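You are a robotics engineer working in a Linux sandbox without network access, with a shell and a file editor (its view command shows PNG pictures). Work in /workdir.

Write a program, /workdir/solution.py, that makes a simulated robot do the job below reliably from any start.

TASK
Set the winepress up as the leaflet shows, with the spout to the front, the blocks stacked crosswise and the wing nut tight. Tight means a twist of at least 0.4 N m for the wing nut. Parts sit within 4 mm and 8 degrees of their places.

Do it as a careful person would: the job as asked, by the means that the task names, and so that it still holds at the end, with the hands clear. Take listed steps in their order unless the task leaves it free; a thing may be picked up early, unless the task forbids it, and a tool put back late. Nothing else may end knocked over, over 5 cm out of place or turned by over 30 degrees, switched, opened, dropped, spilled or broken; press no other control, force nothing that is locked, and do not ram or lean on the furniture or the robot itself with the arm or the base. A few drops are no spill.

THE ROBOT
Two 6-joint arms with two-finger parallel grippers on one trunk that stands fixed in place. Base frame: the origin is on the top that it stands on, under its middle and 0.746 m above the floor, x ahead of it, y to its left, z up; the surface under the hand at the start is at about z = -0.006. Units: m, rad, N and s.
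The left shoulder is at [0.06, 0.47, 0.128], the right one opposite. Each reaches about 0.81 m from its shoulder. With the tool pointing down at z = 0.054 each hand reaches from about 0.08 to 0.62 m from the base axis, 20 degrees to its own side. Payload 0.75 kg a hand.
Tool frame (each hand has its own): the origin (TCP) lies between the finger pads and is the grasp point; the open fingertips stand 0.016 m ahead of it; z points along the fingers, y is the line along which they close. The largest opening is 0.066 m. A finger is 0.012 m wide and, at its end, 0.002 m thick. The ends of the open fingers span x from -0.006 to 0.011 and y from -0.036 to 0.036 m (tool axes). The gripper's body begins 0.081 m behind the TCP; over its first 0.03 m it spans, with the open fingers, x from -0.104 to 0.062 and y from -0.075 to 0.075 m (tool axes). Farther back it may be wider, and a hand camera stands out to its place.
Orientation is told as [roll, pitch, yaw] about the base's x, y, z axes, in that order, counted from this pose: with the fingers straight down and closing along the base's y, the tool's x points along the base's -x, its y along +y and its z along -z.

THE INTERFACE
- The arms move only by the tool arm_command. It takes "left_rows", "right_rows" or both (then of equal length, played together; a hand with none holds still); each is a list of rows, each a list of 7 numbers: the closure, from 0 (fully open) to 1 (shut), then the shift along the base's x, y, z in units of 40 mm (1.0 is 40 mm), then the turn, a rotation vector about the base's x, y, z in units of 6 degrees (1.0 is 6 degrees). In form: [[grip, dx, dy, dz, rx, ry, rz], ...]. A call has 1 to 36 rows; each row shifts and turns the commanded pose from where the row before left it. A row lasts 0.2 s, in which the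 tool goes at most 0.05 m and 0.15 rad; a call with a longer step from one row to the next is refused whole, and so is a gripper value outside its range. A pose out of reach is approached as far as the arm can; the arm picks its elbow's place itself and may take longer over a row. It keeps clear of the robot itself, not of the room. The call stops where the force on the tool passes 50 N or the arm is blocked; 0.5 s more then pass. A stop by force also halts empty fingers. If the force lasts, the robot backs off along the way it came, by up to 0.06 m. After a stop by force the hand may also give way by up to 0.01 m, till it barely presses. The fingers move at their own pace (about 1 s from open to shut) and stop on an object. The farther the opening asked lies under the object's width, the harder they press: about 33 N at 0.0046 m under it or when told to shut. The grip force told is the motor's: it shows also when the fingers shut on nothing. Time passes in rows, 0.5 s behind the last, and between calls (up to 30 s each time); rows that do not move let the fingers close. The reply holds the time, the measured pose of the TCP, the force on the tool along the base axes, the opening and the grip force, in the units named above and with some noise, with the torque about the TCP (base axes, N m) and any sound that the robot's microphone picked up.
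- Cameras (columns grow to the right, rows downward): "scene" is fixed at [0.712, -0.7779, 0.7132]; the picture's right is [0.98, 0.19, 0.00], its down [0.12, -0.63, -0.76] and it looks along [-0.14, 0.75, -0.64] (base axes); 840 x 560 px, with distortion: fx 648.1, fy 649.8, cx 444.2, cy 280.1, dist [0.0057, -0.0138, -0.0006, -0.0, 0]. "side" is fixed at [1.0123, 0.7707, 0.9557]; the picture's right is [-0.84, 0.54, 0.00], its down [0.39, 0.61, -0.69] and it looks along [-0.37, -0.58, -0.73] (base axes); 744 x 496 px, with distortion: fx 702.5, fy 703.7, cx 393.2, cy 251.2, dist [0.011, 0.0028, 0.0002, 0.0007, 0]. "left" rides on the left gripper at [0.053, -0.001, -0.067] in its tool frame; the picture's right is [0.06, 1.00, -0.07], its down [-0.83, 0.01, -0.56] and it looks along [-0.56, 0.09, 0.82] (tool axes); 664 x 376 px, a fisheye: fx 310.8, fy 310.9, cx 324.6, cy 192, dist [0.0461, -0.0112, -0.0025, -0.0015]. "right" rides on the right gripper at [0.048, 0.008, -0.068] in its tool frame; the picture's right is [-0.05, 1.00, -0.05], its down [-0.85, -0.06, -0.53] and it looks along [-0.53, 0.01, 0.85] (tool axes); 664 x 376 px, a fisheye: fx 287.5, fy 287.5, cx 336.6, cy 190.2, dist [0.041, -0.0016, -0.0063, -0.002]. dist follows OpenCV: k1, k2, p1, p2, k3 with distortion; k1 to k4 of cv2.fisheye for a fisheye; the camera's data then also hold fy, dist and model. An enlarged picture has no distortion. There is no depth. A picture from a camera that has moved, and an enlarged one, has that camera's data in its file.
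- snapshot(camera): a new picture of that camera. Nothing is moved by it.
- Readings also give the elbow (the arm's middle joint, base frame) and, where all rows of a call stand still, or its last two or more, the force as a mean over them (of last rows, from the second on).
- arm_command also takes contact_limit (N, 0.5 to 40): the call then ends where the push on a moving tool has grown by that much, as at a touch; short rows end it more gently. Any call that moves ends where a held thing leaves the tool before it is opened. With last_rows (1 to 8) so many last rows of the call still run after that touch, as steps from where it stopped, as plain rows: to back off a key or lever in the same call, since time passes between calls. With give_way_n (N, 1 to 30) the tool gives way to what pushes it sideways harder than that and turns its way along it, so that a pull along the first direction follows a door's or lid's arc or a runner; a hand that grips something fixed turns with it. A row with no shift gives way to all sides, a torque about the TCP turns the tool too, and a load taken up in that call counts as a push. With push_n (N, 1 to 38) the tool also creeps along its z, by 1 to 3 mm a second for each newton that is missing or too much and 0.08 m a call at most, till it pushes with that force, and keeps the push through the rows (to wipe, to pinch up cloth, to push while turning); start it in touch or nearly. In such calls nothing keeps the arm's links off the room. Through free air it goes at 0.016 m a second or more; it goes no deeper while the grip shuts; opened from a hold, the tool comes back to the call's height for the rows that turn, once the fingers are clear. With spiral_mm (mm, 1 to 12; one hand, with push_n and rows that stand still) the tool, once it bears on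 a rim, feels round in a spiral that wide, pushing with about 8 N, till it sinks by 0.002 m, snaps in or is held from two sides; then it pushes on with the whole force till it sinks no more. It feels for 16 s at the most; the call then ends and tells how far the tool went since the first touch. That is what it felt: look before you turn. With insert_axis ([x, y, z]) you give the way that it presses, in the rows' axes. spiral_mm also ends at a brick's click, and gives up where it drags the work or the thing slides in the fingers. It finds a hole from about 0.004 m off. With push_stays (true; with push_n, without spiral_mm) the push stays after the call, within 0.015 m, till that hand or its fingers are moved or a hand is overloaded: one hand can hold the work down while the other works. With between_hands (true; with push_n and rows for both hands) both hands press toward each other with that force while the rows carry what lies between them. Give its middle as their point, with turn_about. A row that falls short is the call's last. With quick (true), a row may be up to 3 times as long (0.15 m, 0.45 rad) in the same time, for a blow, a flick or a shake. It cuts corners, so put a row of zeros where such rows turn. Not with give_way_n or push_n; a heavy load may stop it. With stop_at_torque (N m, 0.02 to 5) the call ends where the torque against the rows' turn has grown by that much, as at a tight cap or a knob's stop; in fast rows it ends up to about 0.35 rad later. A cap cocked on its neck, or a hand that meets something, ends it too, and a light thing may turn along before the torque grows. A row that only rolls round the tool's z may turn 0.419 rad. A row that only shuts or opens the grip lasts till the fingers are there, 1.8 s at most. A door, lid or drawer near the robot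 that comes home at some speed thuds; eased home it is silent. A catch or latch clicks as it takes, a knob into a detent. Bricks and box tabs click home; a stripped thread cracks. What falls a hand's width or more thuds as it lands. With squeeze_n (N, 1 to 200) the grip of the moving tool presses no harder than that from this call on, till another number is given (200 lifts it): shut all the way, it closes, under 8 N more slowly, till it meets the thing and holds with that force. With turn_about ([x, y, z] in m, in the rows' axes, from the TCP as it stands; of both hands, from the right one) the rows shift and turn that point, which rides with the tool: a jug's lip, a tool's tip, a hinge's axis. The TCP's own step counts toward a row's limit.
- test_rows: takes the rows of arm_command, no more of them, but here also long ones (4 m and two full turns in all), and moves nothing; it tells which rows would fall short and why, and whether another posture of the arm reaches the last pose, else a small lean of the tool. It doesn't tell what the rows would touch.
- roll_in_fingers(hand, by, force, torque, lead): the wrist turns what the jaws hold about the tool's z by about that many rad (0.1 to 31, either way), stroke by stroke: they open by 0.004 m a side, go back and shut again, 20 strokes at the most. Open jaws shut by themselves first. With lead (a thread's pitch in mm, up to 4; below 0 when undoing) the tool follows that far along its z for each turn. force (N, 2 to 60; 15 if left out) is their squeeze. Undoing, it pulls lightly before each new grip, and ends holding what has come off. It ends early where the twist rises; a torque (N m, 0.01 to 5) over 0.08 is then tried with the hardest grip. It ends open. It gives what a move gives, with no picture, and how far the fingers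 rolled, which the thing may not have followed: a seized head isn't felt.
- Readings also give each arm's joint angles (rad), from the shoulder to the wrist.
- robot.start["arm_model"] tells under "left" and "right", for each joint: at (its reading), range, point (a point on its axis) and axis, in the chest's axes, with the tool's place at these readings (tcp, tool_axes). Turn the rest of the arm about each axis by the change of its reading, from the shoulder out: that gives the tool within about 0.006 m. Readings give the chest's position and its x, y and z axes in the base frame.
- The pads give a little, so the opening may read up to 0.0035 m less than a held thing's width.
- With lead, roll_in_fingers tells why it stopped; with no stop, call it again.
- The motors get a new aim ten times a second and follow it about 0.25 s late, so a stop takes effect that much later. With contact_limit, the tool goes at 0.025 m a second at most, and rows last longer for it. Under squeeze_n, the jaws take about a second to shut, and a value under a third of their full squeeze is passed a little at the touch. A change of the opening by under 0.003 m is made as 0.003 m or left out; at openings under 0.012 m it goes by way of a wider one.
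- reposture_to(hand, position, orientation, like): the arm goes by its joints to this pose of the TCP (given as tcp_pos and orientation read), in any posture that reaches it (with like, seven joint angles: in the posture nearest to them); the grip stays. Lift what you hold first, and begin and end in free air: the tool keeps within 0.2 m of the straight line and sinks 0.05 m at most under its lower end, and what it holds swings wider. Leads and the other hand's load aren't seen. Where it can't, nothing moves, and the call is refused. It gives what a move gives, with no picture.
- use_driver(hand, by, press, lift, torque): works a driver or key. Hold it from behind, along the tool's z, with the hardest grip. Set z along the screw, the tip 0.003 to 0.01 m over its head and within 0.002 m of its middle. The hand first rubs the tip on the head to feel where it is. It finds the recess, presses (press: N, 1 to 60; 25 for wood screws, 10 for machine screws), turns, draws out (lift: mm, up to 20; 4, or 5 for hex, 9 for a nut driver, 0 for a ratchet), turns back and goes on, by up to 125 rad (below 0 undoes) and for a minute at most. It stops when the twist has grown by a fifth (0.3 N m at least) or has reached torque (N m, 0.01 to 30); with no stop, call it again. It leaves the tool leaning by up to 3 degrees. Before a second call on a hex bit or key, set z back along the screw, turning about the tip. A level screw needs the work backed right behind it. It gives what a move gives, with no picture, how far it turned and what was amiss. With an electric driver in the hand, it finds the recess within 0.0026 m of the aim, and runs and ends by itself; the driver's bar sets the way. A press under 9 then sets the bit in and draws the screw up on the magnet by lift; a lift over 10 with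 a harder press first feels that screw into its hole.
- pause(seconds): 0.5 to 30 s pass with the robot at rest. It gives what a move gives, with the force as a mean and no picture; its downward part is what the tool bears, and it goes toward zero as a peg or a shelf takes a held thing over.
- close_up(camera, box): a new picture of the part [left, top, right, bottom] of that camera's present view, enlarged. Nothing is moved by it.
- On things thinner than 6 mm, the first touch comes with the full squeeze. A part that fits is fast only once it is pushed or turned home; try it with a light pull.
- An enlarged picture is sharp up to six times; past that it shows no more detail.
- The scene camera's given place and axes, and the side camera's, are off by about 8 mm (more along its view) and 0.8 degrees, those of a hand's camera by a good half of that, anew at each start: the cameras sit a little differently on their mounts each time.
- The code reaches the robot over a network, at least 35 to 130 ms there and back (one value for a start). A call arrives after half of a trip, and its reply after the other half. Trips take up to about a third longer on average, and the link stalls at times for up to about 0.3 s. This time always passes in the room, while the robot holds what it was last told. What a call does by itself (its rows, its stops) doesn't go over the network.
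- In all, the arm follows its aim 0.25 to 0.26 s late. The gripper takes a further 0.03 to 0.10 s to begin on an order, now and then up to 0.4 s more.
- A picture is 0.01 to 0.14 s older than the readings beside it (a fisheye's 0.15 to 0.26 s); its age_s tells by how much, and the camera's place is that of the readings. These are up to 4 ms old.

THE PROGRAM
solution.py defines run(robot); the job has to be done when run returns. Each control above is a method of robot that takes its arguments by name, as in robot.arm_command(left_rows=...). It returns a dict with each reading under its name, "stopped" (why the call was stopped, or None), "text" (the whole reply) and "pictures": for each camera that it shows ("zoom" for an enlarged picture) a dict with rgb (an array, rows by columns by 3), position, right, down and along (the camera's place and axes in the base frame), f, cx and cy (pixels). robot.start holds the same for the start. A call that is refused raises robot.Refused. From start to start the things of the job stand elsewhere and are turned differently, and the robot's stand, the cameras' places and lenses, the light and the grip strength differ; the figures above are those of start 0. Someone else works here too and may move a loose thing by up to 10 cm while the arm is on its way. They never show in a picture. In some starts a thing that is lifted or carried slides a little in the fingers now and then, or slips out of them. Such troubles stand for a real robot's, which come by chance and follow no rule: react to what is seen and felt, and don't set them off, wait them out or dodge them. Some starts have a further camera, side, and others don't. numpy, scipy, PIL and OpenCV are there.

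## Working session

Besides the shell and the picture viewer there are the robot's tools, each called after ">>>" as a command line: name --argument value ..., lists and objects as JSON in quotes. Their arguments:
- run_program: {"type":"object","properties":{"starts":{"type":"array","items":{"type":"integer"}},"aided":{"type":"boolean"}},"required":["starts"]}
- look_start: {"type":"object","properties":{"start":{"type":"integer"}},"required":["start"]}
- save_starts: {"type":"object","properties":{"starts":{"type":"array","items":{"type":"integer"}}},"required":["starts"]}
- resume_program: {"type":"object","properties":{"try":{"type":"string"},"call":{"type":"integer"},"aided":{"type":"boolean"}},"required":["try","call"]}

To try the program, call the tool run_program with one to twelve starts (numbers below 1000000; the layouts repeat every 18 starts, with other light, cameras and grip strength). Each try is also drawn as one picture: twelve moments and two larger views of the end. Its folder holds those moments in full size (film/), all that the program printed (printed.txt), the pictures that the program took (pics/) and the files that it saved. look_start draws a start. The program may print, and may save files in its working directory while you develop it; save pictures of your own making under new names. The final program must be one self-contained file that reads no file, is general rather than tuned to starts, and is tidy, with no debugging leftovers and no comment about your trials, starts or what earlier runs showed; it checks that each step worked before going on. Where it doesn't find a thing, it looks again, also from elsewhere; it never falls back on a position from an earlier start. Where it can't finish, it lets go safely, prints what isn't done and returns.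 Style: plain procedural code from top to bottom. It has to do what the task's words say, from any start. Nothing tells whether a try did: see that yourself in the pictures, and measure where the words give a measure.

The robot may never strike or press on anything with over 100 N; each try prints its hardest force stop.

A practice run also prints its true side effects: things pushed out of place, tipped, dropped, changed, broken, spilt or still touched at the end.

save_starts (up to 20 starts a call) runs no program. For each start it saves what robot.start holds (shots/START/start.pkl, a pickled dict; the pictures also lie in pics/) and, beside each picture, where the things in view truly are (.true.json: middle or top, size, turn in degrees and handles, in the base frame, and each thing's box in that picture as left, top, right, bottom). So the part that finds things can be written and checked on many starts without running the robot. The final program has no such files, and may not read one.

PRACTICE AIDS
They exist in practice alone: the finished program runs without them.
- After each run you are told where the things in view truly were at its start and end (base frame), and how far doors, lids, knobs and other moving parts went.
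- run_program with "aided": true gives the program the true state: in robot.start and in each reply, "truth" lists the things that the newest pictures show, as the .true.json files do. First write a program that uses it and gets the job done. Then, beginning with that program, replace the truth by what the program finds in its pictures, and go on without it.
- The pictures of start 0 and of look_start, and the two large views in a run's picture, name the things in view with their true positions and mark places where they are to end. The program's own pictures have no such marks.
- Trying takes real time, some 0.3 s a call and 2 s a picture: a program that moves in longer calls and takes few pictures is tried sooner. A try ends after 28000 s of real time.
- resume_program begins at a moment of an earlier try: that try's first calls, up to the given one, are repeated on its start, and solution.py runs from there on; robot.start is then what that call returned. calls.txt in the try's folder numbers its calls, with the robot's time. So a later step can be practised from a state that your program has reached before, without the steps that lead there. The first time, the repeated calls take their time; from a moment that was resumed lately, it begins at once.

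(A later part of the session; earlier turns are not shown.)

```bash
cd /workdir && export OMP_NUM_THREADS=1 OPENBLAS_NUM_THREADS=1; cat > tmp/t28.py <<'E'
exec(open('/workdir/dev/off.py').read())
import collections
H=collections.defaultdict(list)
for d in sorted(sum([glob.glob(f'/workdir/runs/{a}*') for a in sys.argv[1:]],[])):
    run=d.split('/')[-1]; prev=None; k=0
    for D in drives(run):
        if 'settle' not in D['by']: prev=None; continue
        tgt=links(D['h'],D['path'][-1])[2]; miss=difference(tgt,links(D['h'],D['q'])[2]); by=[b for b in D['by'][:D['by'].index('settle')] if b!='g'][-1]
        k=k+1 if prev is not None and D['c']==prev[0]+1 and norm(difference(tgt,prev[1]))<.002 else 0
        prev=(D['c'],tgt); H[by,min(k,2)].append(norm(miss[:3])*1e3)
        if k>=1 and norm(miss[:3])>.0065: print(run,D['c'],by,k,D['held'],(miss[:3]*1e3).round())
for k in sorted(H): print(k,len(H[k]),np.percentile(H[k],[50,90,99,100]))
E
python3 tmp/t28.py 030 024 023; grep -h TURN runs/030*/log.txt runs/024*/log.txt | awk '{print $4,$5}' | sort | uniq -c
```

```text
024_start27 475 line_up 1 plate [-0. -1.  7.]
024_start31 416 line_up 1 plate [-1.  0.  7.]
024_start31 417 line_up 2 plate [1. 1. 7.]
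024_start33 49 hold_out 1 pan [-0. -2.  8.]
024_start33 492 step_over 4 None [-1. -1. -7.]
024_start33 519 grasp 2 None [-1. -0. -7.]
024_start33 523 grasp 1 None [-2. -1. -7.]
024_start34 338 put_down 1 block 3 [-2. -0. -8.]
024_start34 339 put_down 2 block 3 [-2. -0. -8.]
024_start34 340 put_down 3 block 3 [-3.  0. -8.]
024_start34 341 put_down 4 block 3 [-3.  0. -7.]
030_start55 581 grasp 1 None [ -9.   5. -20.]
030_start55 582 grasp 2 None [ -2.  -0. -14.]
030_start55 583 grasp 3 None [ -2.  -0. -14.]
030_start55 584 grasp 4 None [ -2.  -0. -14.]
030_start57 218 grasp 1 None [ -1.   5. -13.]
030_start57 219 grasp 2 None [ -1.   5. -13.]
030_start57 220 grasp 3 None [ -1.   5. -13.]
030_start57 221 grasp 4 None [ -1.   4. -13.]
030_start57 223 grasp 1 None [ -2.  10. -37.]
030_start57 224 grasp 2 None [ -3.  11. -37.]
030_start57 225 grasp 3 None [ -5.   4. -24.]
030_start57 226 grasp 4 None [ -5.   5. -24.]
030_start59 230 put_on 1 moon 2 [-0.  2. -7.]
('grasp', 0) 534 [ 1.96  4.03  6.67 38.39]
('grasp', 1) 224 [ 1.7   3.41 12.46 38.61]
('grasp', 2) 112 [ 1.94  5.19 25.17 38.49]
('hold_out', 0) 25 [2.17 3.75 7.52 8.61]
('hold_out', 1) 1 [8.51 8.51 8.51 8.51]
('hold_out', 2) 2 [4.91 5.05 5.08 5.09]
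('line_up', 0) 178 [ 2.18  4.42 10.02 13.16]
('line_up', 1) 152 [1.81 3.62 6.58 7.52]
('line_up', 2) 261 [1.74 3.64 6.08 7.39]
('points_nut', 0) 3 [1.64 2.79 3.05 3.08]
('put_down', 0) 37 [2.31 3.4  6.68 8.31]
('put_down', 1) 14 [1.13 1.77 7.6  8.46]
('put_down', 2) 3 [8.18 8.31 8.34 8.34]
('put_on', 0) 76 [1.57 2.83 4.95 8.22]
('put_on', 1) 32 [1.37 3.27 6.19 7.4 ]
('put_on', 2) 13 [2.   5.18 6.28 6.4 ]
('step_over', 0) 98 [1.79 2.86 5.18 7.42]
('step_over', 1) 7 [2.64 4.85 5.93 6.05]
('step_over', 2) 5 [6.15 6.69 7.01 7.05]
('wind', 0) 68 [1.89 2.73 3.33 3.57]
('wind', 1) 43 [1.71 2.9  3.56 3.57]
('wind', 2) 46 [1.84 2.97 3.68 4.02]
      6 basket 0.0
      1 nut -45.0
      1 nut -5.0
      1 nut -55.0
      1 nut -85.0
      4 nut 0.0
      6 pan 0.0
      6 stand 0.0
```

```bash
cd /workdir && cat > tmp/e1.py <<'E'
exec(open('/workdir/dev/ed.py').read())
redef('send','''
def send(hand, steps):
    """Plays shifts and turns with the present closure. One that is too long for a row is split up."""
    rows = []
    for step in steps:
        count = int(max(norm(step[:3]) / 0.046, norm(step[3:]) / 0.14)) + 1
        rows += [[state["closure"][hand], *map(float, step / count / np.repeat([0.04, 6 * DEG], 3))]] * count
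    for first in range(0, len(rows), 36):
        note(state["robot"].arm_command(**{f"{hand}_rows": rows[first:first + 36]}))
        if state["reply"]["stopped"]:
            raise Trouble(f"the {hand} arm stopped: {state['reply']['stopped']}")
''')
sub('''        last, aim = np.where(moving, joints, last), joints + lead / STIFFNESS
        step = difference(*links(hand, np.array([aim, aims[-1]]))[2])
        aims += list(np.linspace(aims[-1], aim, int(max(norm(step[:3]) / 0.046, norm(step[3:]) / 0.14)) + 2)[1:])
''','''        last = np.where(moving, joints, last)
        aims.append(joints + lead / STIFFNESS)
''')
redef('settle','''
def settle(hand, pose, level=0.0009, height=0.0015):
    """Glides to a pose and corrects a few times, until the readings are within these bounds of it."""
    for count in range(5):
        miss = difference(pose, tool(hand))
        if norm(miss[:2]) < level and abs(miss[2]) < height and norm(miss[3:]) < 0.012:
            return
        if count > 1 and norm(miss[:3]) > 0.011:
            raise Trouble(f"something is in the {hand} hand's way")
        glide(hand, pose)
''')
redef('lifted','''
def lifted(hand, pose, height):
    """The pose raised, and drawn toward the shoulder as far as it takes to keep the wrist within reach."""
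    wrist = apply(pose, -HAND_LENGTH * Z) - SHOULDER[hand]
    reach = max(norm(wrist), 0.555)
    excess = max(norm(wrist[:2]) - np.sqrt(max(reach ** 2 - (wrist[2] + height) ** 2, 0.02)), 0)
    return frame(-excess * unit(wrist * [1, 1, 0])) @ raised(pose, height)
''')
sub('return [(25, y, 21.5, a,','return [(25, y, 24, a,')
redef('opening_for','''
def opening_for(name):
    """Wide enough to pass a thing, but for a half moon in the basket no wider than the rim allows."""
    return max(WIDTHS[kind(name)]) * scale() + (0.0075 if name in MOONS and from_spindle(name) < 0.04 else 0.012)
''')
redef('from_spindle','')
sub('''def obstacles(*without):''','''def from_spindle(name):
    return norm((middle_of(name) - place("stand")[:3, 3])[:2])


def obstacles(*without):''')
sub('''((3, -62, -85), (3, 62, -85), 22, 9),
''','''((3, -62, -85), (3, 62, -85), 22, 9),
                   ((-9, -65, -89), (-9, 65, -89), 19, 2), ((15, -65, -89), (15, 65, -89), 19, 2),
''')
redef('sees','''
def sees(name, hand, *further, jump=JUMP):
    """Whether any of these cameras shows a thing about where it is believed."""
    views = views_of(name, hand, *further, radius=0.1 + 3 * jump[0])
    return follow([name], views, jump * (1 if carrier(name) else FLAT)).get(name, 0) >= GOOD_MATCH
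''')
sub('''    settle(hand, raised(place(name) @ grip, 0.016) @ frame(-0.01 * Z), 0.002, 0.004)
''','''    settle(hand, raised(place(name) @ grip, 0.016) @ frame(-0.01 * Z), 0.002, 0.004)
    find_again(name, hand)
''')
sub('''    if not holds(hand, name):
        raise Trouble(f"the fingers did not close''','''    if not holds(hand, name):
        state["matches"][name] = 0
        raise Trouble(f"the fingers did not close''')
E
python3 tmp/e1.py; grep -n "settle(" src/*.py; W=220 ./lg 030_start57 0 2000 'PRINT|JUMP|RECOVER' | head -40;  W=220 ./lg 030_start58 0 2000 'PRINT|JUMP|RECOVER' | head -30
```

```text
src/e_motion.py:97:def settle(hand, pose, level=0.0009, height=0.0015):
src/g_skills.py:136:    settle(hand, raised(place(name) @ grip, 0.016) @ frame(-0.01 * Z), 0.002, 0.004)
src/g_skills.py:138:    settle(hand, place(name) @ grip, 0.0015)
src/g_skills.py:191:    settle(hand, holding(hand, raised(pose, 0.006)), 0.003, 0.002)
src/g_skills.py:200:    settle(hand, holding(hand, pose), 0.004, 0.006)
src/g_skills.py:212:        settle(hand, holding(hand, on_stand(goal, height)))
src/g_skills.py:259:        settle(hand, holding(hand, on_stand(*stages[-1])), 0.0011, 0.003)
src/h_nut.py:117:    settle(hand, cranking(stance, angles)[0], 0.004, 0.003)
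src/h_nut.py:156:    settle(hand, over_nut(hand, first, swing, 0.04), 0.003, 0.005)
src/h_nut.py:157:    settle(hand, over_nut(hand, first, swing), 0.0015)
c227 PRINT Mishap: the fingers did not close on the b.
c227 RECOVER
c286 JUMP m 2 [0.7 -0.2 0.0 0.1 -0.1 -12.5]
c286 JUMP m 1 [1.0 -0.4 -0.2 0.2 -0.6 -12.8]
c344 JUMP m 1 [-1.8 1.2 -0.0 -0.0 0.7 1.4]
c361 PRINT Mishap: the m does not go down to its place.
c361 RECOVER
c367 JUMP m 1 [-2.0 -1.6 -0.8 1.3 0.3 5.4]
c450 JUMP m 1 [1.8 -0.2 1.2 4.0 0.2 -4.3]
c514 PRINT Mishap: the fingers did not close on the b.
c514 RECOVER
c521 JUMP b 3 [9.7 10.4 25.1 -0.0 12.7 0.5]
c526 PRINT Mishap: the fingers did not close on the b.
c526 RECOVER
c532 JUMP b 3 [11.7 5.5 12.9 -1.5 12.2 -4.0 ]
c536 PRINT Mishap: the fingers did not close on the b.
c536 RECOVER
c542 PRINT Mishap: the b is not where it was.
c542 RECOVER
c1033 PRINT Not done: the upper bs in place.
c203 PRINT Mishap: the fingers did not close on the m.
c203 RECOVER
c210 PRINT Mishap: the m is not where it was.
c210 RECOVER
c339 JUMP b 2 [1.1 1.4 2.2 1.8 -0.3 -0.6]
c530 JUMP stand [-1.9 -4.0 0.0 0.0 0.0 -10.4]
c533 JUMP stand [0.6 -1.7 0.0 0.0 0.0 -9.1]
c534 PRINT Mishap: the left arm stopped: stopped in row 8 (left hand): the held thing left the tool; the commanded pose is now the measured one.
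c534 RECOVER
c541 JUMP stand [4.4 12.5 -0.0 -0.0 0.0 -9.4]
c907 PRINT The winepress is set up and its wing nut is tight.
```

```bash
cd /workdir && export OMP_NUM_THREADS=1 OPENBLAS_NUM_THREADS=1; cat > tmp/e2.py <<'E'
exec(open('/workdir/dev/ed.py').read())
redef('review','''
def unseat(names):
    """These parts have to be set anew, and so has all that lies on them."""
    lowest = min([SEAT[state["seats"][name][0]] for name in names], default=np.inf)
    state["seats"] = {part: seat for part, seat in state["seats"].items() if part not in names and SEAT[seat[0]] <= lowest}


def review(name, hand, step, goal):
    """Looks how a part has come to sit, and whether those beside and under it have stayed in their places."""
    near = {part: seat for part, seat in state["seats"].items() if part in LOOSE_FITS and SEAT[step] - SEAT[seat[0]] < 0.035}
    views = views_of(name, hand, other(hand), "scene")
    matches = follow([name, *near], views)
    if name in ("pan", "basket"):
        check_turn(name, views)
    if matches.get(name, 0) >= GOOD_MATCH and sits_well(name, goal):
        state["seats"][name], state["tried"] = (step, goal), []
    gone = [part for part in near if part in BLOCKS and matches.get(part, 1) < POOR_MATCH]
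    unseat(gone + [part for part, (seated, seat) in near.items()
                   if not (sits_well(part, seat) if seated == step else sits(part, seat, 0.0035, 7 * DEG))])
    if gone:
        forget(gone)


def misplaced():
    """Looks at the whole press. Gives the parts that are not within the bounds asked."""
    views = views_of("stand", *HANDS, "scene", radius=0.2)
    for name in state["seats"]:
        loosen([name], 0.001 * SLID)
    follow([name for name in stack() if name in ("stand", *LOOSE_FITS)], views, JUMP * FLAT)
    for name in stack()[1:3]:
        check_turn(name, views)
    return [name for name, (_, seat) in state["seats"].items() if name != "nut" and not sits(name, seat, 0.004, 8 * DEG)]
''')
redef('left_undone','''
def left_undone(tight):
    """What is not as the leaflet shows."""
    if state["seats"]:
        for name in misplaced():
            del state["seats"][name]
    return [f"{what} in place" for step, what in JOB.items() if vacant(step)] + ([] if tight else ["the wing nut tight"])
''')
sub('''    """After a mishap: frees the hands, and finds what is no longer where it was."""
''','''    """After a mishap: shuns the last grip, frees the hands, and finds what is no longer where it was."""
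    state["tried"] += state["tried"][-1:]
''')
sub('''            del state["belief"][name]
    survey()
''','''            del state["belief"][name]
    survey()
    if state["seats"] and "nut" not in stack():
        unseat(misplaced())
''')
sub('for count in range(7):','for count in range(10):')
sub('''    for hand, pose, grip in state["tried"]:
        costs[:, HANDS.index(hand)] += 1.5 * likeness(poses, pose)[:, None] * likeness(tools, pose @ grip)
    checked = np.zeros(costs.shape, bool)
''','''    stale, checked = np.zeros(costs.shape), np.zeros(costs.shape, bool)
    for hand, pose, grip in state["tried"]:
        stale[:, HANDS.index(hand)] += 1.5 * likeness(poses, pose)[:, None] * likeness(tools, pose @ grip)
    costs += np.minimum(stale, 8)
''')
sub('obstacles(*stack())','obstacles("stand")')
redef('shifts_within',''); redef('sliding','''
def sliding_grip(way):
    """The hand and the grip that best take the stand through these poses."""
    (level, costs), tree, found = grips("stand"), obstacles("stand"), [(12, None, None)]
    for hand in HANDS:
        tools = way[:, None] @ level
        total = costs + strain(joints_for(hand, np.concatenate([tools, backed_off(tools)]))).max(0)
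        usable = np.flatnonzero(np.isfinite(total))
        if len(usable):
            total[usable] += grip_crowding("stand", way[0], hand, tools[0, usable], 0, tree)
            found.append((total.min(), hand, level[total.argmin()]))
    return min(found, key=lambda choice: choice[0])[1:]
''')
redef('slide_stand','''
def slide_stand(shift):
    """Slides the bare stand by its spindle, and looks at it every few centimetres. The aim leads by what the drag holds back."""
    way = frame(np.linspace(0, 1, int(norm(shift) / 0.06) + 2)[:, None] * shift) @ place("stand")
    hand, grip = sliding_grip(way)
    if hand is None:
        raise Trouble("there is no free grip on the stand")
    stand_by(other(hand), [raised(pose @ grip, height) for pose in way for height in (0, 0.1)])
    grasp("stand", hand, grip)
    poses, lag = way[1:] @ inverse(way[0]) @ tool(hand), np.zeros(3)
    for pose in [*poses, poses[-1]]:
        before, aim = tool(hand), frame(lag) @ pose
        glide(hand, aim, 0.005)
        lag = np.clip(difference(aim, tool(hand)) * FLAT, -0.02, 0.02)[:3]
        state["belief"]["stand"] = nudged(before, difference(tool(hand), before) * FLAT) @ inverse(before) @ place("stand")
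        loosen(["stand"], 0.003 * SLID)
        loosen(known(("board", "stand", *PARTS)), 0.002 * FLAT)
        if not sees("stand", hand, "scene"):
            raise Trouble("the stand did not come along")
    release(hand, "stand")
    loosen(["stand"], 0.002 * SLID)
    sees("stand", hand, other(hand), "scene")
''')
sub('    shifts = shifts_within(0.125)\n','    shifts = np.array([(x, y, 0) for x in range(-12, 13) for y in range(-12, 13) if np.hypot(x, y) < 12.5]) * 0.01\n')
sub('slide_stand(*sliding(shift))','slide_stand(shift)')
E
python3 tmp/e2.py; python3 - <<'E'
s=open('/workdir/dev/hooks.py').read()
i=s.index("wrap('slide_stand'")
s=s[:i]+"""SB=[0]
wrap('slide_stand',lambda r,s:log('SLID',s*1e3,'went',mm(difference(place('stand'),SB[0])).round(),'reach',[round(float(reach_to(h,0)),3) for h in HANDS],_st()),before=lambda s:SB.__setitem__(0,place('stand')))
wrap('misplaced',lambda r:log('MISPLACED',r,stack_truth()))
"""
open('/workdir/dev/hooks.py','w').write(s)
E
cat > tmp/t29.py <<'E'
exec(open('/workdir/dev/off.py').read())
import re
for run in sys.argv[1:]:
    for l in open(f'/workdir/runs/{run}/log.txt'):
        if 'SITS' not in l: continue
        c=int(l.split()[0][1:])
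        if c==globals().get('last'): continue
        last=c
        V=[restore(run,k) for k in (c-2,c-1,c) if os.path.exists(f'/workdir/runs/{run}/p{k:04d}.pkl')]
        if not state['seats'] or not any(t['name']=='winepress stand' for t in state['truth']): continue
        for v in V: v['reply']=state['reply']
        views_of=lambda *a,**k:V
        b={n:place(n) for n in stack()}; t=time.time(); r=misplaced(); T=true_poses(state['truth'])[0]
        o=[f"{n[:2]} {wrapped(heading(inverse(place('stand'))@place(n))-heading(inverse(T['stand'][0])@T[n][0]),np.pi)/DEG:.0f}" for n in ('pan','basket') if n in T and n in stack()]
        print(run[-2:],c,r,*o,[(n,(difference(place(n),b[n])*[1e3,1e3,1e3,57,57,57]).round()) for n in b if norm(difference(place(n),b[n])*[1,1,1,.04,.04,.04])>.002],'%.0fs'%(time.time()-t),flush=True)
E
(python3 tmp/t29.py 030_start54 030_start55 030_start59 > tmp/o1.txt &) ; sleep 2; python3 tmp/t29.py 030_start56 030_start57 030_start58 > tmp/o2.txt; cat tmp/o1.txt tmp/o2.txt | awk '{printf "%s ; ", $0} NR%4==0{print ""}'
```

```text
54 132 [] pa 0 [] 2s ; 54 167 [] pa 0 ba 0 [] 2s ; 54 199 [] pa 0 ba 0 [] 3s ; 54 229 [] pa -0 ba 0 [] 3s ; 
54 278 [] pa -0 ba 0 [] 3s ; 54 313 [] pa 0 ba 0 [] 3s ; 54 343 [] pa 0 ba 0 [] 4s ; 54 381 [] pa 0 ba 0 [] 3s ; 
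54 421 ['pan'] pa 23 ba 0 [('pan', array([  -0.,   -0.,   -0.,    0.,    0., -156.]))] 4s ; 55 147 [] pa 0 [] 1s ; 55 201 [] pa 0 ba -0 [] 2s ; 55 243 [] pa 0 ba 0 [] 2s ; 
55 297 [] pa 0 ba 3 [('pan', array([-1.,  2., -0., -0., -0., -1.])), ('basket', array([-2.,  1., -0.,  0., -0.,  0.])), ('moon 1', array([-1.,  4.,  0.,  0.,  0., -4.]))] 3s ; 55 333 [] pa 1 ba 1 [('pan', array([-1.,  2., -0., -0.,  0., -1.]))] 2s ; 55 369 [] pa 1 ba 0 [('pan', array([-1.,  2.,  0., -0., -0., -1.])), ('basket', array([-1.,  3.,  0., -0.,  0., -2.]))] 2s ; 55 400 [] pa 0 ba 2 [] 3s ; 
55 434 [] pa 0 ba 2 [] 3s ; 55 468 [] pa 1 ba 0 [('basket', array([-2.,  3., -0., -0.,  0., -1.]))] 3s ; 55 517 ['pan'] pa -83 ba -0 [('pan', array([  0.,  -0.,   0.,  -0.,  -0., -83.])), ('basket', array([-2.,  3.,  0., -0., -0., -2.]))] 4s ; 55 558 ['pan'] pa 37 ba 2 [('pan', array([-0., -0., -0.,  0.,  0., 36.]))] 4s ; 
55 642 ['pan'] pa -36 ba 0 [('pan', array([  0.,  -0.,  -0.,   1.,   0., 143.])), ('basket', array([-2.,  2., -0., -0., -0., -1.]))] 4s ; 59 112 ['pan'] pa -89 [('pan', array([ 0., -0.,  0.,  0., -0., 90.]))] 2s ; 59 174 [] pa 1 ba 1 [] 2s ; 59 240 ['pan'] pa -84 ba -0 [('pan', array([ 0., -0.,  0.,  0., -0., 95.])), ('moon 1', array([ 1., -2.,  0.,  0.,  0.,  2.]))] 3s ; 
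59 293 [] pa 1 ba 0 [] 3s ; 59 327 [] pa 1 ba 0 [] 3s ; 59 372 [] pa 1 ba 0 [] 3s ; 59 426 [] pa 1 ba 0 [] 3s ; 
59 466 ['pan'] pa 66 ba 0 [('pan', array([   0.,   -0.,    0.,   -0.,    0., -114.]))] 4s ; 59 503 ['pan'] pa -59 ba -0 [('pan', array([ -0.,  -0.,  -0.,  -0.,  -0., -60.]))] 4s ; 56 136 [] pa 1 [] 2s ; 56 201 [] pa 0 ba 0 [('basket', array([-2.,  3., -0.,  0.,  0., -0.]))] 2s ; 
56 235 [] pa 0 ba 0 [] 2s ; 56 320 [] pa -0 ba -0 [('basket', array([ 0., -4., -0., -0.,  0., -0.]))] 3s ; 56 359 [] pa 0 ba -0 [] 3s ; 56 390 [] pa 0 ba 0 [('basket', array([ 0., -3., -0., -0.,  0.,  1.]))] 3s ; 
56 422 [] pa 0 ba 0 [] 3s ; 56 451 [] pa 0 ba 0 [] 3s ; 56 499 [] pa 0 ba 0 [] 4s ; 56 554 [] pa 0 ba 0 [] 3s ; 
56 617 ['pan'] pa 66 ba 0 [('pan', array([ 0., -0., -0.,  0., -0., 66.]))] 4s ; 57 141 [] pa -0 [] 1s ; 57 174 [] pa -1 ba -1 [] 2s ; 57 210 [] pa -1 ba -1 [] 3s ; 
57 286 ['basket', 'moon 2', 'moon 1'] pa -0 ba -1 [('basket', array([  0.,  -0.,  -0.,  -0.,  -0., -13.])), ('moon 2', array([  0.,  -0.,  -0.,   0.,   0., -13.])), ('moon 1', array([  1.,  -0.,  -0.,   0.,  -0., -13.]))] 4s ; 57 402 [] pa 0 ba 0 [('basket', array([-1., -0., -0., -0., -0., -5.]))] 3s ; 57 436 [] pa 0 ba -0 [('basket', array([ 2.,  0.,  0., -0.,  0., -6.])), ('moon 2', array([ 2.,  0., -0.,  0.,  0., -1.]))] 3s ; 57 476 [] pa -1 ba 0 [('basket', array([ 0.,  0.,  0., -0., -0., -6.]))] 3s ; 
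57 506 [] pa -1 ba -0 [('basket', array([ 0., -0., -0., -0., -0., -6.]))] 3s ; 57 588 ['pan'] pa -67 ba 0 [('pan', array([  0.,  -0.,  -0.,   0.,  -0., 113.])), ('basket', array([ 0., -0., -0., -0., -0., -6.]))] 4s ; 57 621 [] pa -1 ba -0 [('basket', array([ 0.,  0., -0., -0., -0., -6.]))] 3s ; 57 652 [] pa -1 ba 0 [('basket', array([-0.,  0.,  0., -0., -0., -6.]))] 4s ; 
57 687 ['pan'] pa -73 ba -0 [('pan', array([ -0.,  -0.,   0.,   0.,  -0., 107.])), ('basket', array([-0., -0.,  0., -0., -0., -7.]))] 4s ; 57 718 ['pan'] pa 11 ba -0 [('pan', array([   0.,   -0.,   -0.,   -0.,    0., -167.])), ('basket', array([ 0., -0., -0., -0., -0., -7.]))] 4s ; 58 135 [] pa -0 [] 1s ; 58 191 [] pa 0 ba -0 [] 2s ; 
58 284 [] pa 0 ba 0 [] 2s ; 58 316 [] pa 0 ba 0 [] 3s ; 58 370 [] pa 0 ba 0 [] 3s ; 58 402 [] pa 0 ba 0 [] 3s ; 
58 438 [] pa 0 ba 0 [] 3s ; 58 477 [] pa 0 ba 0 [] 3s ; 58 514 ['pan'] pa 84 ba 0 [('pan', array([ 0.,  0., -0.,  0., -0., 83.]))] 3s ; 
```

```bash
cd /workdir && export OMP_NUM_THREADS=1 OPENBLAS_NUM_THREADS=1; cat > tmp/t30.py <<'E'
exec(open('/workdir/dev/off.py').read())
np.set_printoptions(precision=0)
def totals(name,pose,views):
    period, stride, _ = SEARCHES[name]; A=wrapped(np.arange(0, period, stride / 2), period)
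    poses, t, w = pose @ about(Z, A * DEG), 0, 1e-9
    for view in views:
        scores = np.array([agreement(view, name, turned, 0.002) for turned in poses]); t = t + scores * np.median(scores); w+=np.median(scores)
    return A,t/w
for run in sys.argv[1:]:
    for l in open(f'/workdir/runs/{run}/log.txt'):
        if 'SITS' not in l: continue
        c=int(l.split()[0][1:])
        if c==globals().get('last'): continue
        last=c
        V=[restore(run,k) for k in (c-2,c-1,c) if os.path.exists(f'/workdir/runs/{run}/p{k:04d}.pkl')]
        if not any(t['name']=='winepress stand' for t in state['truth']): continue
        for v in V: v['reply']=state['reply']
        who=' '.join(l.split()[4:6]).split(' [')[0]
        T=true_poses(state['truth'])[0]; follow([who],V); o=[]
        for n in ('pan','basket'):
            if n in T and (n in stack() or n==who):
                tr=inverse(T['stand'][0])@T[n][0]; be=inverse(place('stand'))@place(n)
                A,t=totals(n,place(n),V); far=np.abs(A)>8
                o.append(f"{n[:2]} true{tr[:2,3]*1e3} err{(be-tr)[:2,3]*1e3} s0-best {(t[0]-t[far].max())*100:.1f} s0-med {(t[0]-np.median(t))*100:.1f}")
        print(run[-2:],c,who,*o,flush=True)
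E
(python3 tmp/t30.py 030_start55 030_start59 > tmp/o1.txt &) ; sleep 2; python3 tmp/t30.py 030_start56 030_start57 > tmp/o2.txt; cat tmp/o1.txt tmp/o2.txt | sed 's/\. / /g; s/\.\]/]/g; s/  */ /g'
```

```text
55 101 pan pa true[-1 -1] err[ 1 -0] s0-best 3.5 s0-med 8.1
55 147 basket pa true[-1 -1] err[0 0] s0-best 4.6 s0-med 9.7 ba true[-1 -0] err[ 0 -0] s0-best 7.9 s0-med 9.6
55 201 moon 1 pa true[-1 -1] err[0 0] s0-best 1.1 s0-med 8.3 ba true[-2 0] err[ 1 -0] s0-best 9.2 s0-med 11.2
55 243 moon 1 pa true[-2 0] err[ 1 -1] s0-best 3.0 s0-med 7.7 ba true[-4 0] err[ 1 -1] s0-best 6.9 s0-med 8.7
55 297 moon 2 pa true[0 1] err[-2 -1] s0-best 1.0 s0-med 6.9 ba true[2 2] err[-4 -2] s0-best 2.5 s0-med 5.3
55 333 moon 1 pa true[0 1] err[-1 -1] s0-best 4.7 s0-med 9.1 ba true[1 1] err[-3 -1] s0-best 2.3 s0-med 4.9
55 369 moon 2 pa true[0 1] err[-1 -0] s0-best 1.1 s0-med 7.9 ba true[1 1] err[-3 -1] s0-best 4.5 s0-med 6.3
55 400 block 3 pa true[0 1] err[ 1 -0] s0-best 2.4 s0-med 10.0 ba true[1 1] err[-3 -2] s0-best 2.3 s0-med 9.2
55 434 block 4 pa true[0 1] err[ 1 -0] s0-best 1.3 s0-med 5.9 ba true[1 1] err[-3 -2] s0-best 2.3 s0-med 7.1
55 468 block 2 pa true[0 1] err[ 0 -0] s0-best -1.7 s0-med 6.6 ba true[1 1] err[-3 -2] s0-best 5.1 s0-med 9.4
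55 517 block 1 pa true[0 1] err[ 1 -0] s0-best 0.0 s0-med 8.7 ba true[1 1] err[-3 -1] s0-best 6.9 s0-med 9.4
55 558 plate pa true[1 1] err[-1 -0] s0-best 0.5 s0-med 9.6 ba true[2 1] err[-4 -2] s0-best 4.1 s0-med 9.2
55 642 nut pa true[1 1] err[-0 -0] s0-best -2.2 s0-med 5.3 ba true[2 1] err[-3 -2] s0-best 7.0 s0-med 14.1
59 65 pan pa true[ 0 -1] err[-0 0] s0-best 2.4 s0-med 7.0
59 112 basket pa true[ 0 -1] err[-0 0] s0-best -0.2 s0-med 6.5 ba true[-1 1] err[-0 -1] s0-best 6.4 s0-med 8.2
59 174 moon 1 pa true[ 0 -1] err[-0 0] s0-best 3.7 s0-med 9.2 ba true[-1 1] err[-0 -1] s0-best 6.9 s0-med 9.3
59 240 moon 2 pa true[ 0 -1] err[-0 0] s0-best -0.5 s0-med 6.4 ba true[0 0] err[-0 -0] s0-best 8.0 s0-med 9.4
59 293 block 2 pa true[ 0 -1] err[-0 0] s0-best 4.3 s0-med 11.2 ba true[0 0] err[-0 0] s0-best 6.7 s0-med 11.3
59 327 block 3 pa true[ 0 -1] err[0 0] s0-best 4.1 s0-med 9.4 ba true[0 0] err[-0 0] s0-best 6.1 s0-med 10.5
59 372 block 1 pa true[ 0 -1] err[-0 0] s0-best 2.2 s0-med 10.7 ba true[0 0] err[-0 0] s0-best 12.0 s0-med 16.6
59 426 block 4 pa true[ 0 -1] err[0 0] s0-best 3.3 s0-med 9.7 ba true[0 0] err[-0 0] s0-best 11.1 s0-med 14.1
59 466 plate pa true[ 0 -1] err[0 0] s0-best -0.7 s0-med 8.6 ba true[0 0] err[-0 0] s0-best 8.2 s0-med 11.2
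59 503 nut pa true[ 0 -1] err[0 0] s0-best -1.7 s0-med 7.2 ba true[0 0] err[-0 0] s0-best 2.9 s0-med 12.9
56 95 pan pa true[ 1 -1] err[-0 0] s0-best 3.7 s0-med 7.8
56 136 basket pa true[-0 -1] err[1 0] s0-best 4.1 s0-med 9.4 ba true[-1 -1] err[0 0] s0-best 5.2 s0-med 9.0
56 201 moon 2 pa true[ 1 -0] err[-1 0] s0-best 4.9 s0-med 10.6 ba true[ 3 -1] err[-3 0] s0-best 6.2 s0-med 9.3
56 235 moon 2 pa true[ 1 -0] err[0 0] s0-best 5.5 s0-med 11.5 ba true[3 0] err[-1 -0] s0-best 6.9 s0-med 10.8
56 320 moon 1 pa true[-1 0] err[1 0] s0-best 2.1 s0-med 10.4 ba true[-1 2] err[ 4 -2] s0-best 6.3 s0-med 8.7
56 359 moon 1 pa true[-1 1] err[-0 -0] s0-best 3.5 s0-med 11.0 ba true[-2 1] err[ 4 -1] s0-best 6.1 s0-med 9.0
56 390 block 3 pa true[-1 1] err[ 0 -0] s0-best 5.5 s0-med 12.5 ba true[-2 1] err[ 3 -1] s0-best 4.8 s0-med 11.3
56 422 block 4 pa true[-1 1] err[ 0 -0] s0-best 7.8 s0-med 14.4 ba true[-2 1] err[ 0 -0] s0-best 4.1 s0-med 10.9
56 451 block 2 pa true[-1 1] err[ 0 -0] s0-best 1.7 s0-med 10.5 ba true[-2 1] err[ 0 -0] s0-best 13.3 s0-med 17.7
56 499 block 1 pa true[-1 1] err[-0 -0] s0-best 3.1 s0-med 10.7 ba true[-2 1] err[0 0] s0-best 8.8 s0-med 12.5
56 554 plate pa true[-1 1] err[-0 -0] s0-best 2.0 s0-med 10.8 ba true[-2 1] err[0 0] s0-best 7.8 s0-med 14.7
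56 617 nut pa true[-1 1] err[ 0 -0] s0-best -2.9 s0-med -0.2 ba true[-2 1] err[-0 0] s0-best 10.0 s0-med 14.7
57 92 pan pa true[0 1] err[-0 -0] s0-best 4.2 s0-med 8.6
57 141 basket pa true[0 1] err[-0 -0] s0-best 3.5 s0-med 7.6 ba true[ 1 -0] err[-1 0] s0-best 5.8 s0-med 8.5
57 174 moon 2 pa true[0 1] err[-0 0] s0-best 0.7 s0-med 8.8 ba true[ 1 -0] err[-1 0] s0-best 7.6 s0-med 11.0
57 210 moon 1 pa true[0 1] err[ 0 -0] s0-best 1.5 s0-med 9.4 ba true[ 1 -0] err[0 0] s0-best 7.6 s0-med 11.9
57 286 block 1 pa true[1 1] err[-1 -0] s0-best 0.9 s0-med 8.8 ba true[ 3 -0] err[-1 -0] s0-best -8.7 s0-med 2.3
57 402 moon 2 pa true[ 0 -0] err[-0 0] s0-best 1.3 s0-med 9.5 ba true[-1 -1] err[0 1] s0-best 0.2 s0-med 2.3
57 436 moon 1 pa true[ 0 -0] err[-1 0] s0-best 1.3 s0-med 6.8 ba true[ 2 -1] err[-1 1] s0-best -6.1 s0-med -0.6
57 476 moon 1 pa true[ 1 -0] err[-0 1] s0-best 1.2 s0-med 8.9 ba true[ 3 -0] err[-1 0] s0-best -2.1 s0-med 0.8
57 506 block 2 pa true[ 1 -0] err[-0 0] s0-best 0.4 s0-med 8.7 ba true[ 3 -0] err[-1 0] s0-best -0.0 s0-med 4.2
57 588 block 3 pa true[ 1 -0] err[-0 0] s0-best -0.5 s0-med 8.0 ba true[ 3 -0] err[-1 0] s0-best -1.5 s0-med 4.1
57 621 block 4 pa true[ 1 -0] err[-0 0] s0-best 0.8 s0-med 8.1 ba true[ 3 -0] err[-1 0] s0-best -7.2 s0-med -2.9
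57 652 block 1 pa true[ 1 -0] err[-0 1] s0-best 2.2 s0-med 6.2 ba true[ 3 -0] err[-1 0] s0-best -6.7 s0-med -1.2
57 687 plate pa true[ 1 -0] err[-0 0] s0-best -1.2 s0-med 5.0 ba true[ 3 -0] err[-1 0] s0-best 0.9 s0-med 5.1
57 718 nut pa true[1 1] err[-0 -0] s0-best -2.2 s0-med 4.9 ba true[3 1] err[-1 -1] s0-best -2.0 s0-med 0.7
```

```bash
cd /workdir && export OMP_NUM_THREADS=1 OPENBLAS_NUM_THREADS=1; cat > tmp/e3.py <<'E'
exec(open('/workdir/dev/ed.py').read())
redef('best_turned','''
def best_turned(name, pose, views, margin=0.0):
    """The turn of a round thing at which its legs, handles, wings or spout agree best. It has to beat the given one by a margin."""
    period, stride, _ = SEARCHES[name]
    poses, totals = pose @ about(Z, wrapped(np.arange(0, period, stride / 2), period) * DEG), np.zeros(1)
    for view in views:
        note(view["reply"])
        scores = np.array([agreement(view, name, turned, 0.002) for turned in poses])
        scores[0] += margin
        totals = totals + scores * np.median(scores)
    return poses[totals.argmax()]
''')
sub('pose = best_turned(name, place(name), views)\n','pose = best_turned(name, place(name), views, 0.035)\n')
sub('''    near = {part: seat for part, seat in state["seats"].items() if part in LOOSE_FITS and SEAT[step] - SEAT[seat[0]] < 0.035}
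''','''    near = {part: seat for part, seat in state["seats"].items() if list(SEAT).index(step) - list(SEAT).index(seat[0]) < 2}
''')
E
python3 tmp/e3.py; cat > tmp/t31.py <<'E'
exec(open('/workdir/dev/off.py').read())
np.set_printoptions(precision=0)
for run in sys.argv[1:]:
    for l in open(f'/workdir/runs/{run}/log.txt'):
        if 'SITS' not in l: continue
        c=int(l.split()[0][1:])
        if c==globals().get('last'): continue
        last=c
        V=[restore(run,k) for k in (c-2,c-1,c) if os.path.exists(f'/workdir/runs/{run}/p{k:04d}.pkl')]
        if not any(t['name']=='winepress stand' for t in state['truth']): continue
        for v in V: v['reply']=state['reply']
        who=' '.join(l.split()[4:6]).split(' [')[0]; n={'basket':'pan','moon':'basket','nut':'plate'}.get(kind(who))
        if not n: continue
        T=true_poses(state['truth'])[0]; j=jumped(n,V,JUMP); follow([who,n],V)
        tr=inverse(T['stand'][0])@T[n][0]; be=inverse(place('stand'))@place(n)
        print(run[-2:],c,n,'J'*bool(j),tr[:2,3]*1e3,(be-tr)[:3,3]*1e3,'%.1f'%(norm(difference(be,state['seats'][n][1])[:3])*1e3),end=' ; ',flush=True)
E
(python3 tmp/t31.py 030_start55 030_start59 030_start54 > tmp/o1.txt &) ; sleep 2; python3 tmp/t31.py 030_start56 030_start57 030_start58 > tmp/o2.txt; cat tmp/o1.txt tmp/o2.txt | sed 's/\. / /g; s/\.\]/]/g; s/  */ /g'
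```

```text
55 147 pan [-1 -1] [0 0 0] 0.7 ; 55 201 basket [-2 0] [ 1 -0 0] 0.8 ; 55 243 basket [-4 0] [ 1 -1 0] 2.2 ; 55 297 basket J [2 2] [ 0 -0 0] 2.5 ; 55 333 basket J [1 1] [ 1 -0 0] 1.4 ; 55 369 basket J [1 1] [ 0 -0 0] 1.3 ; 55 642 plate [ 0 -1] [-0 0 0] 0.8 ; 59 112 pan [ 0 -1] [-0 0 -0] 0.7 ; 59 174 basket [-1 1] [-0 -1 -1] 1.0 ; 59 240 basket [0 0] [-0 -0 -1] 0.5 ; 59 503 plate [-2 1] [ 0 -0 0] 1.4 ; 54 132 pan [-1 -0] [ 0 0 -1] 0.4 ; 54 167 basket [-0 -1] [-0 0 -0] 1.2 ; 54 199 basket [-0 -1] [-0 0 -0] 1.3 ; 54 421 plate [-0 -1] [0 1 1] 0.8 ; 56 136 pan [-0 -1] [ 1 0 -0] 0.8 ; 56 201 basket J [ 3 -1] [-0 0 -0] 2.8 ; 56 235 basket [3 0] [-1 -0 -0] 2.7 ; 56 320 basket J [-1 2] [ 1 -1 -0] 1.3 ; 56 359 basket J [-2 1] [-0 0 -0] 2.0 ; 56 617 plate [-0 -1] [ 0 1 -1] 0.3 ; 57 141 pan [0 1] [-0 -0 1] 0.9 ; 57 174 basket [ 1 -0] [-1 0 0] 0.5 ; 57 210 basket [ 1 -0] [0 0 0] 1.1 ; 57 402 basket J [-1 -1] [0 0 0] 1.2 ; 57 436 basket J [ 2 -1] [-1 1 0] 1.3 ; 57 476 basket J [ 3 -0] [-1 0 1] 2.3 ; 57 718 plate [0 0] [-0 -0 1] 0.5 ; 58 135 pan [ 1 -1] [-1 0 -1] 0.7 ; 58 191 basket [-1 -1] [-1 0 0] 1.3 ; 58 284 basket [0 0] [-1 -0 0] 0.6 ; 58 514 plate [ 0 -1] [-0 -0 0] 0.7 ; 
```

```bash
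cd /workdir && export OMP_NUM_THREADS=1 OPENBLAS_NUM_THREADS=1; sed -i 's/^def best_turned(n,p,v):/def best_turned(n,p,v,*a):/' dev/fake.py; sed -i "s/wrap('best_turned',lambda r,n,p,v:/wrap('best_turned',lambda r,n,p,v,*a:/" dev/hooks.py; (python3 dev/fake.py 0 1 2 3 4 5 6 7 8 > tmp/o1.txt 2>&1 &) ; sleep 3; python3 dev/fake.py 9 10 11 12 13 14 15 16 17 > tmp/o2.txt 2>&1; sleep 20; cat tmp/o1.txt tmp/o2.txt
```

```text
0 stR52 paR45 baL45 moR52 moR52 blL37 (4.0) blL52 >R45 blL52 blL37 plL61 nuR45 OK 356 moves 71s
1 stL52 paR45 >L45 baL45 moR27 ~ moR45 moR45 >L45 blL30 blL52 blL52 blL52 plL52 (11.2) point nuR45 OK 374 moves 52s
2 stL52 paR45 baL45 moR27 ~ moR45 moR52 blL52 blL52 blL52 blL52 >R45 plL37 nuR61 OK 368 moves 66s
3 stL52 paR37 baL45 moR30 moR45 (4.2) blL27 (4.0) ~ blL52 blL37 blL37 blL45 plL45 nuR45 OK 375 moves 60s
4 stL52 paR45 baL45 moR45 >L45 (6.2) moR15 (6.2) ~ moR45 >L45 blL27 blL37 blL27 blL52 plL52 nuR52 OK 380 moves 49s
5 paR45 baL45 (5.3) moR29 ~ moR45 moR45 >L45 (5.7) blL15 ~ blL52 blL52 blL52 (4.2) blL0 (4.0) ~ blL61 plL45 nuR45 OK 380 moves 77s
6 stL52 paR45 baL45 moR61 moR45 blL27 blL37 blL52 blL52 >R52 plL45 (4.0) point nuR52 OK 378 moves 46s
7 (4.7) (19.2) (4.7) blL52 >R52 ~ stR52 paR45 baL45 moR45 moR53 blL27 blL37 blR52 blL52 plL37 nuR52 OK 373 moves 61s
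8 stL52 paR45 baL45 moR45 (4.7) moR29 (4.0) ~ moL45 (5.6) blL27 ~ blL45 blL37 (4.2) blL15 ~ blL52 blL52 plL45 nuR52 OK 393 moves 66s
9 stR52 paR37 <mo6> baL52 moR38 moR27 blL37 blL45 (5.8) blL15 (5.8) ~ blL52 >R45 blL52 >R45 plL52 nuR45 OK 378 moves 65s
10 stL52 paR45 >L45 baL45 (6.5) moR20 (4.2) ~ moR61 (4.5) moR46 >L45 blL27 blL37 blL45 blL52 plL52 nuR61 OK 386 moves 50s
11 stL52 paR45 baL45 (5.3) moR18 (4.2) ~ moL37 (4.4) moR15 (4.3) ~ moL37 <ba*5> blL30 blL52 blL52 blL52 plL37 nuR45 OK 385 moves 54s
12 stR52 paR45 baL52 moR45 >L52 moR45 >L45 blL45 >R45 blL45 >R45 blL52 blL45 <pl5> plL52 (inf) point nuR45 OK 392 moves 44s
13 (16.4) (13.2) stL52 paR45 >L45 baL45 moR53 moR53 (12.4) blL29 <pa*4> blL27 blL52 (7.0) blL15 (6.2) ~ blL52 >R61 blL61 plL52 nuR61 OK 388 moves 79s
14 stR52 paR45 baL45 moR45 moR45 blL52 blL52 blL52 (5.8) blL0 (5.3) ~ blL61 plL37 nuR45 OK 361 moves 66s
15 stL52 paR45 >L45 baL45 moR45 >L45 (5.5) moR0 (5.3) ~ moL45 (4.7) blL15 (4.0) ~ blL52 blL27 blL52 blL52 plL37 (inf) point nuR52 OK 401 moves 72s
16 (11.9) blL52 <bl4> ~ stR52 paR37 (4.9) baL52 (4.0) >R52 moR52 <nu5> (6.2) moR27 (6.2) ~ moR45 >L52 (7.2) blL45 <ba*5> (5.4) ~ blL52 blL45 >R45 blL61 blL52 >R45 plL61 nuR37 OK 412 moves 69s
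17 stL52 paR45 baL45 moR53 >L45 (5.5) moR48 (4.2) >L45 blL37 blL52 blL37 blL45 plL37 nuR52 OK 381 moves 41s
```

```bash
cd /workdir && python3 build.py dev/tools.py dev/hooks.py && python3 -c "import ast;ast.parse(open('solution.py').read())"
```

```text
(no output)
```

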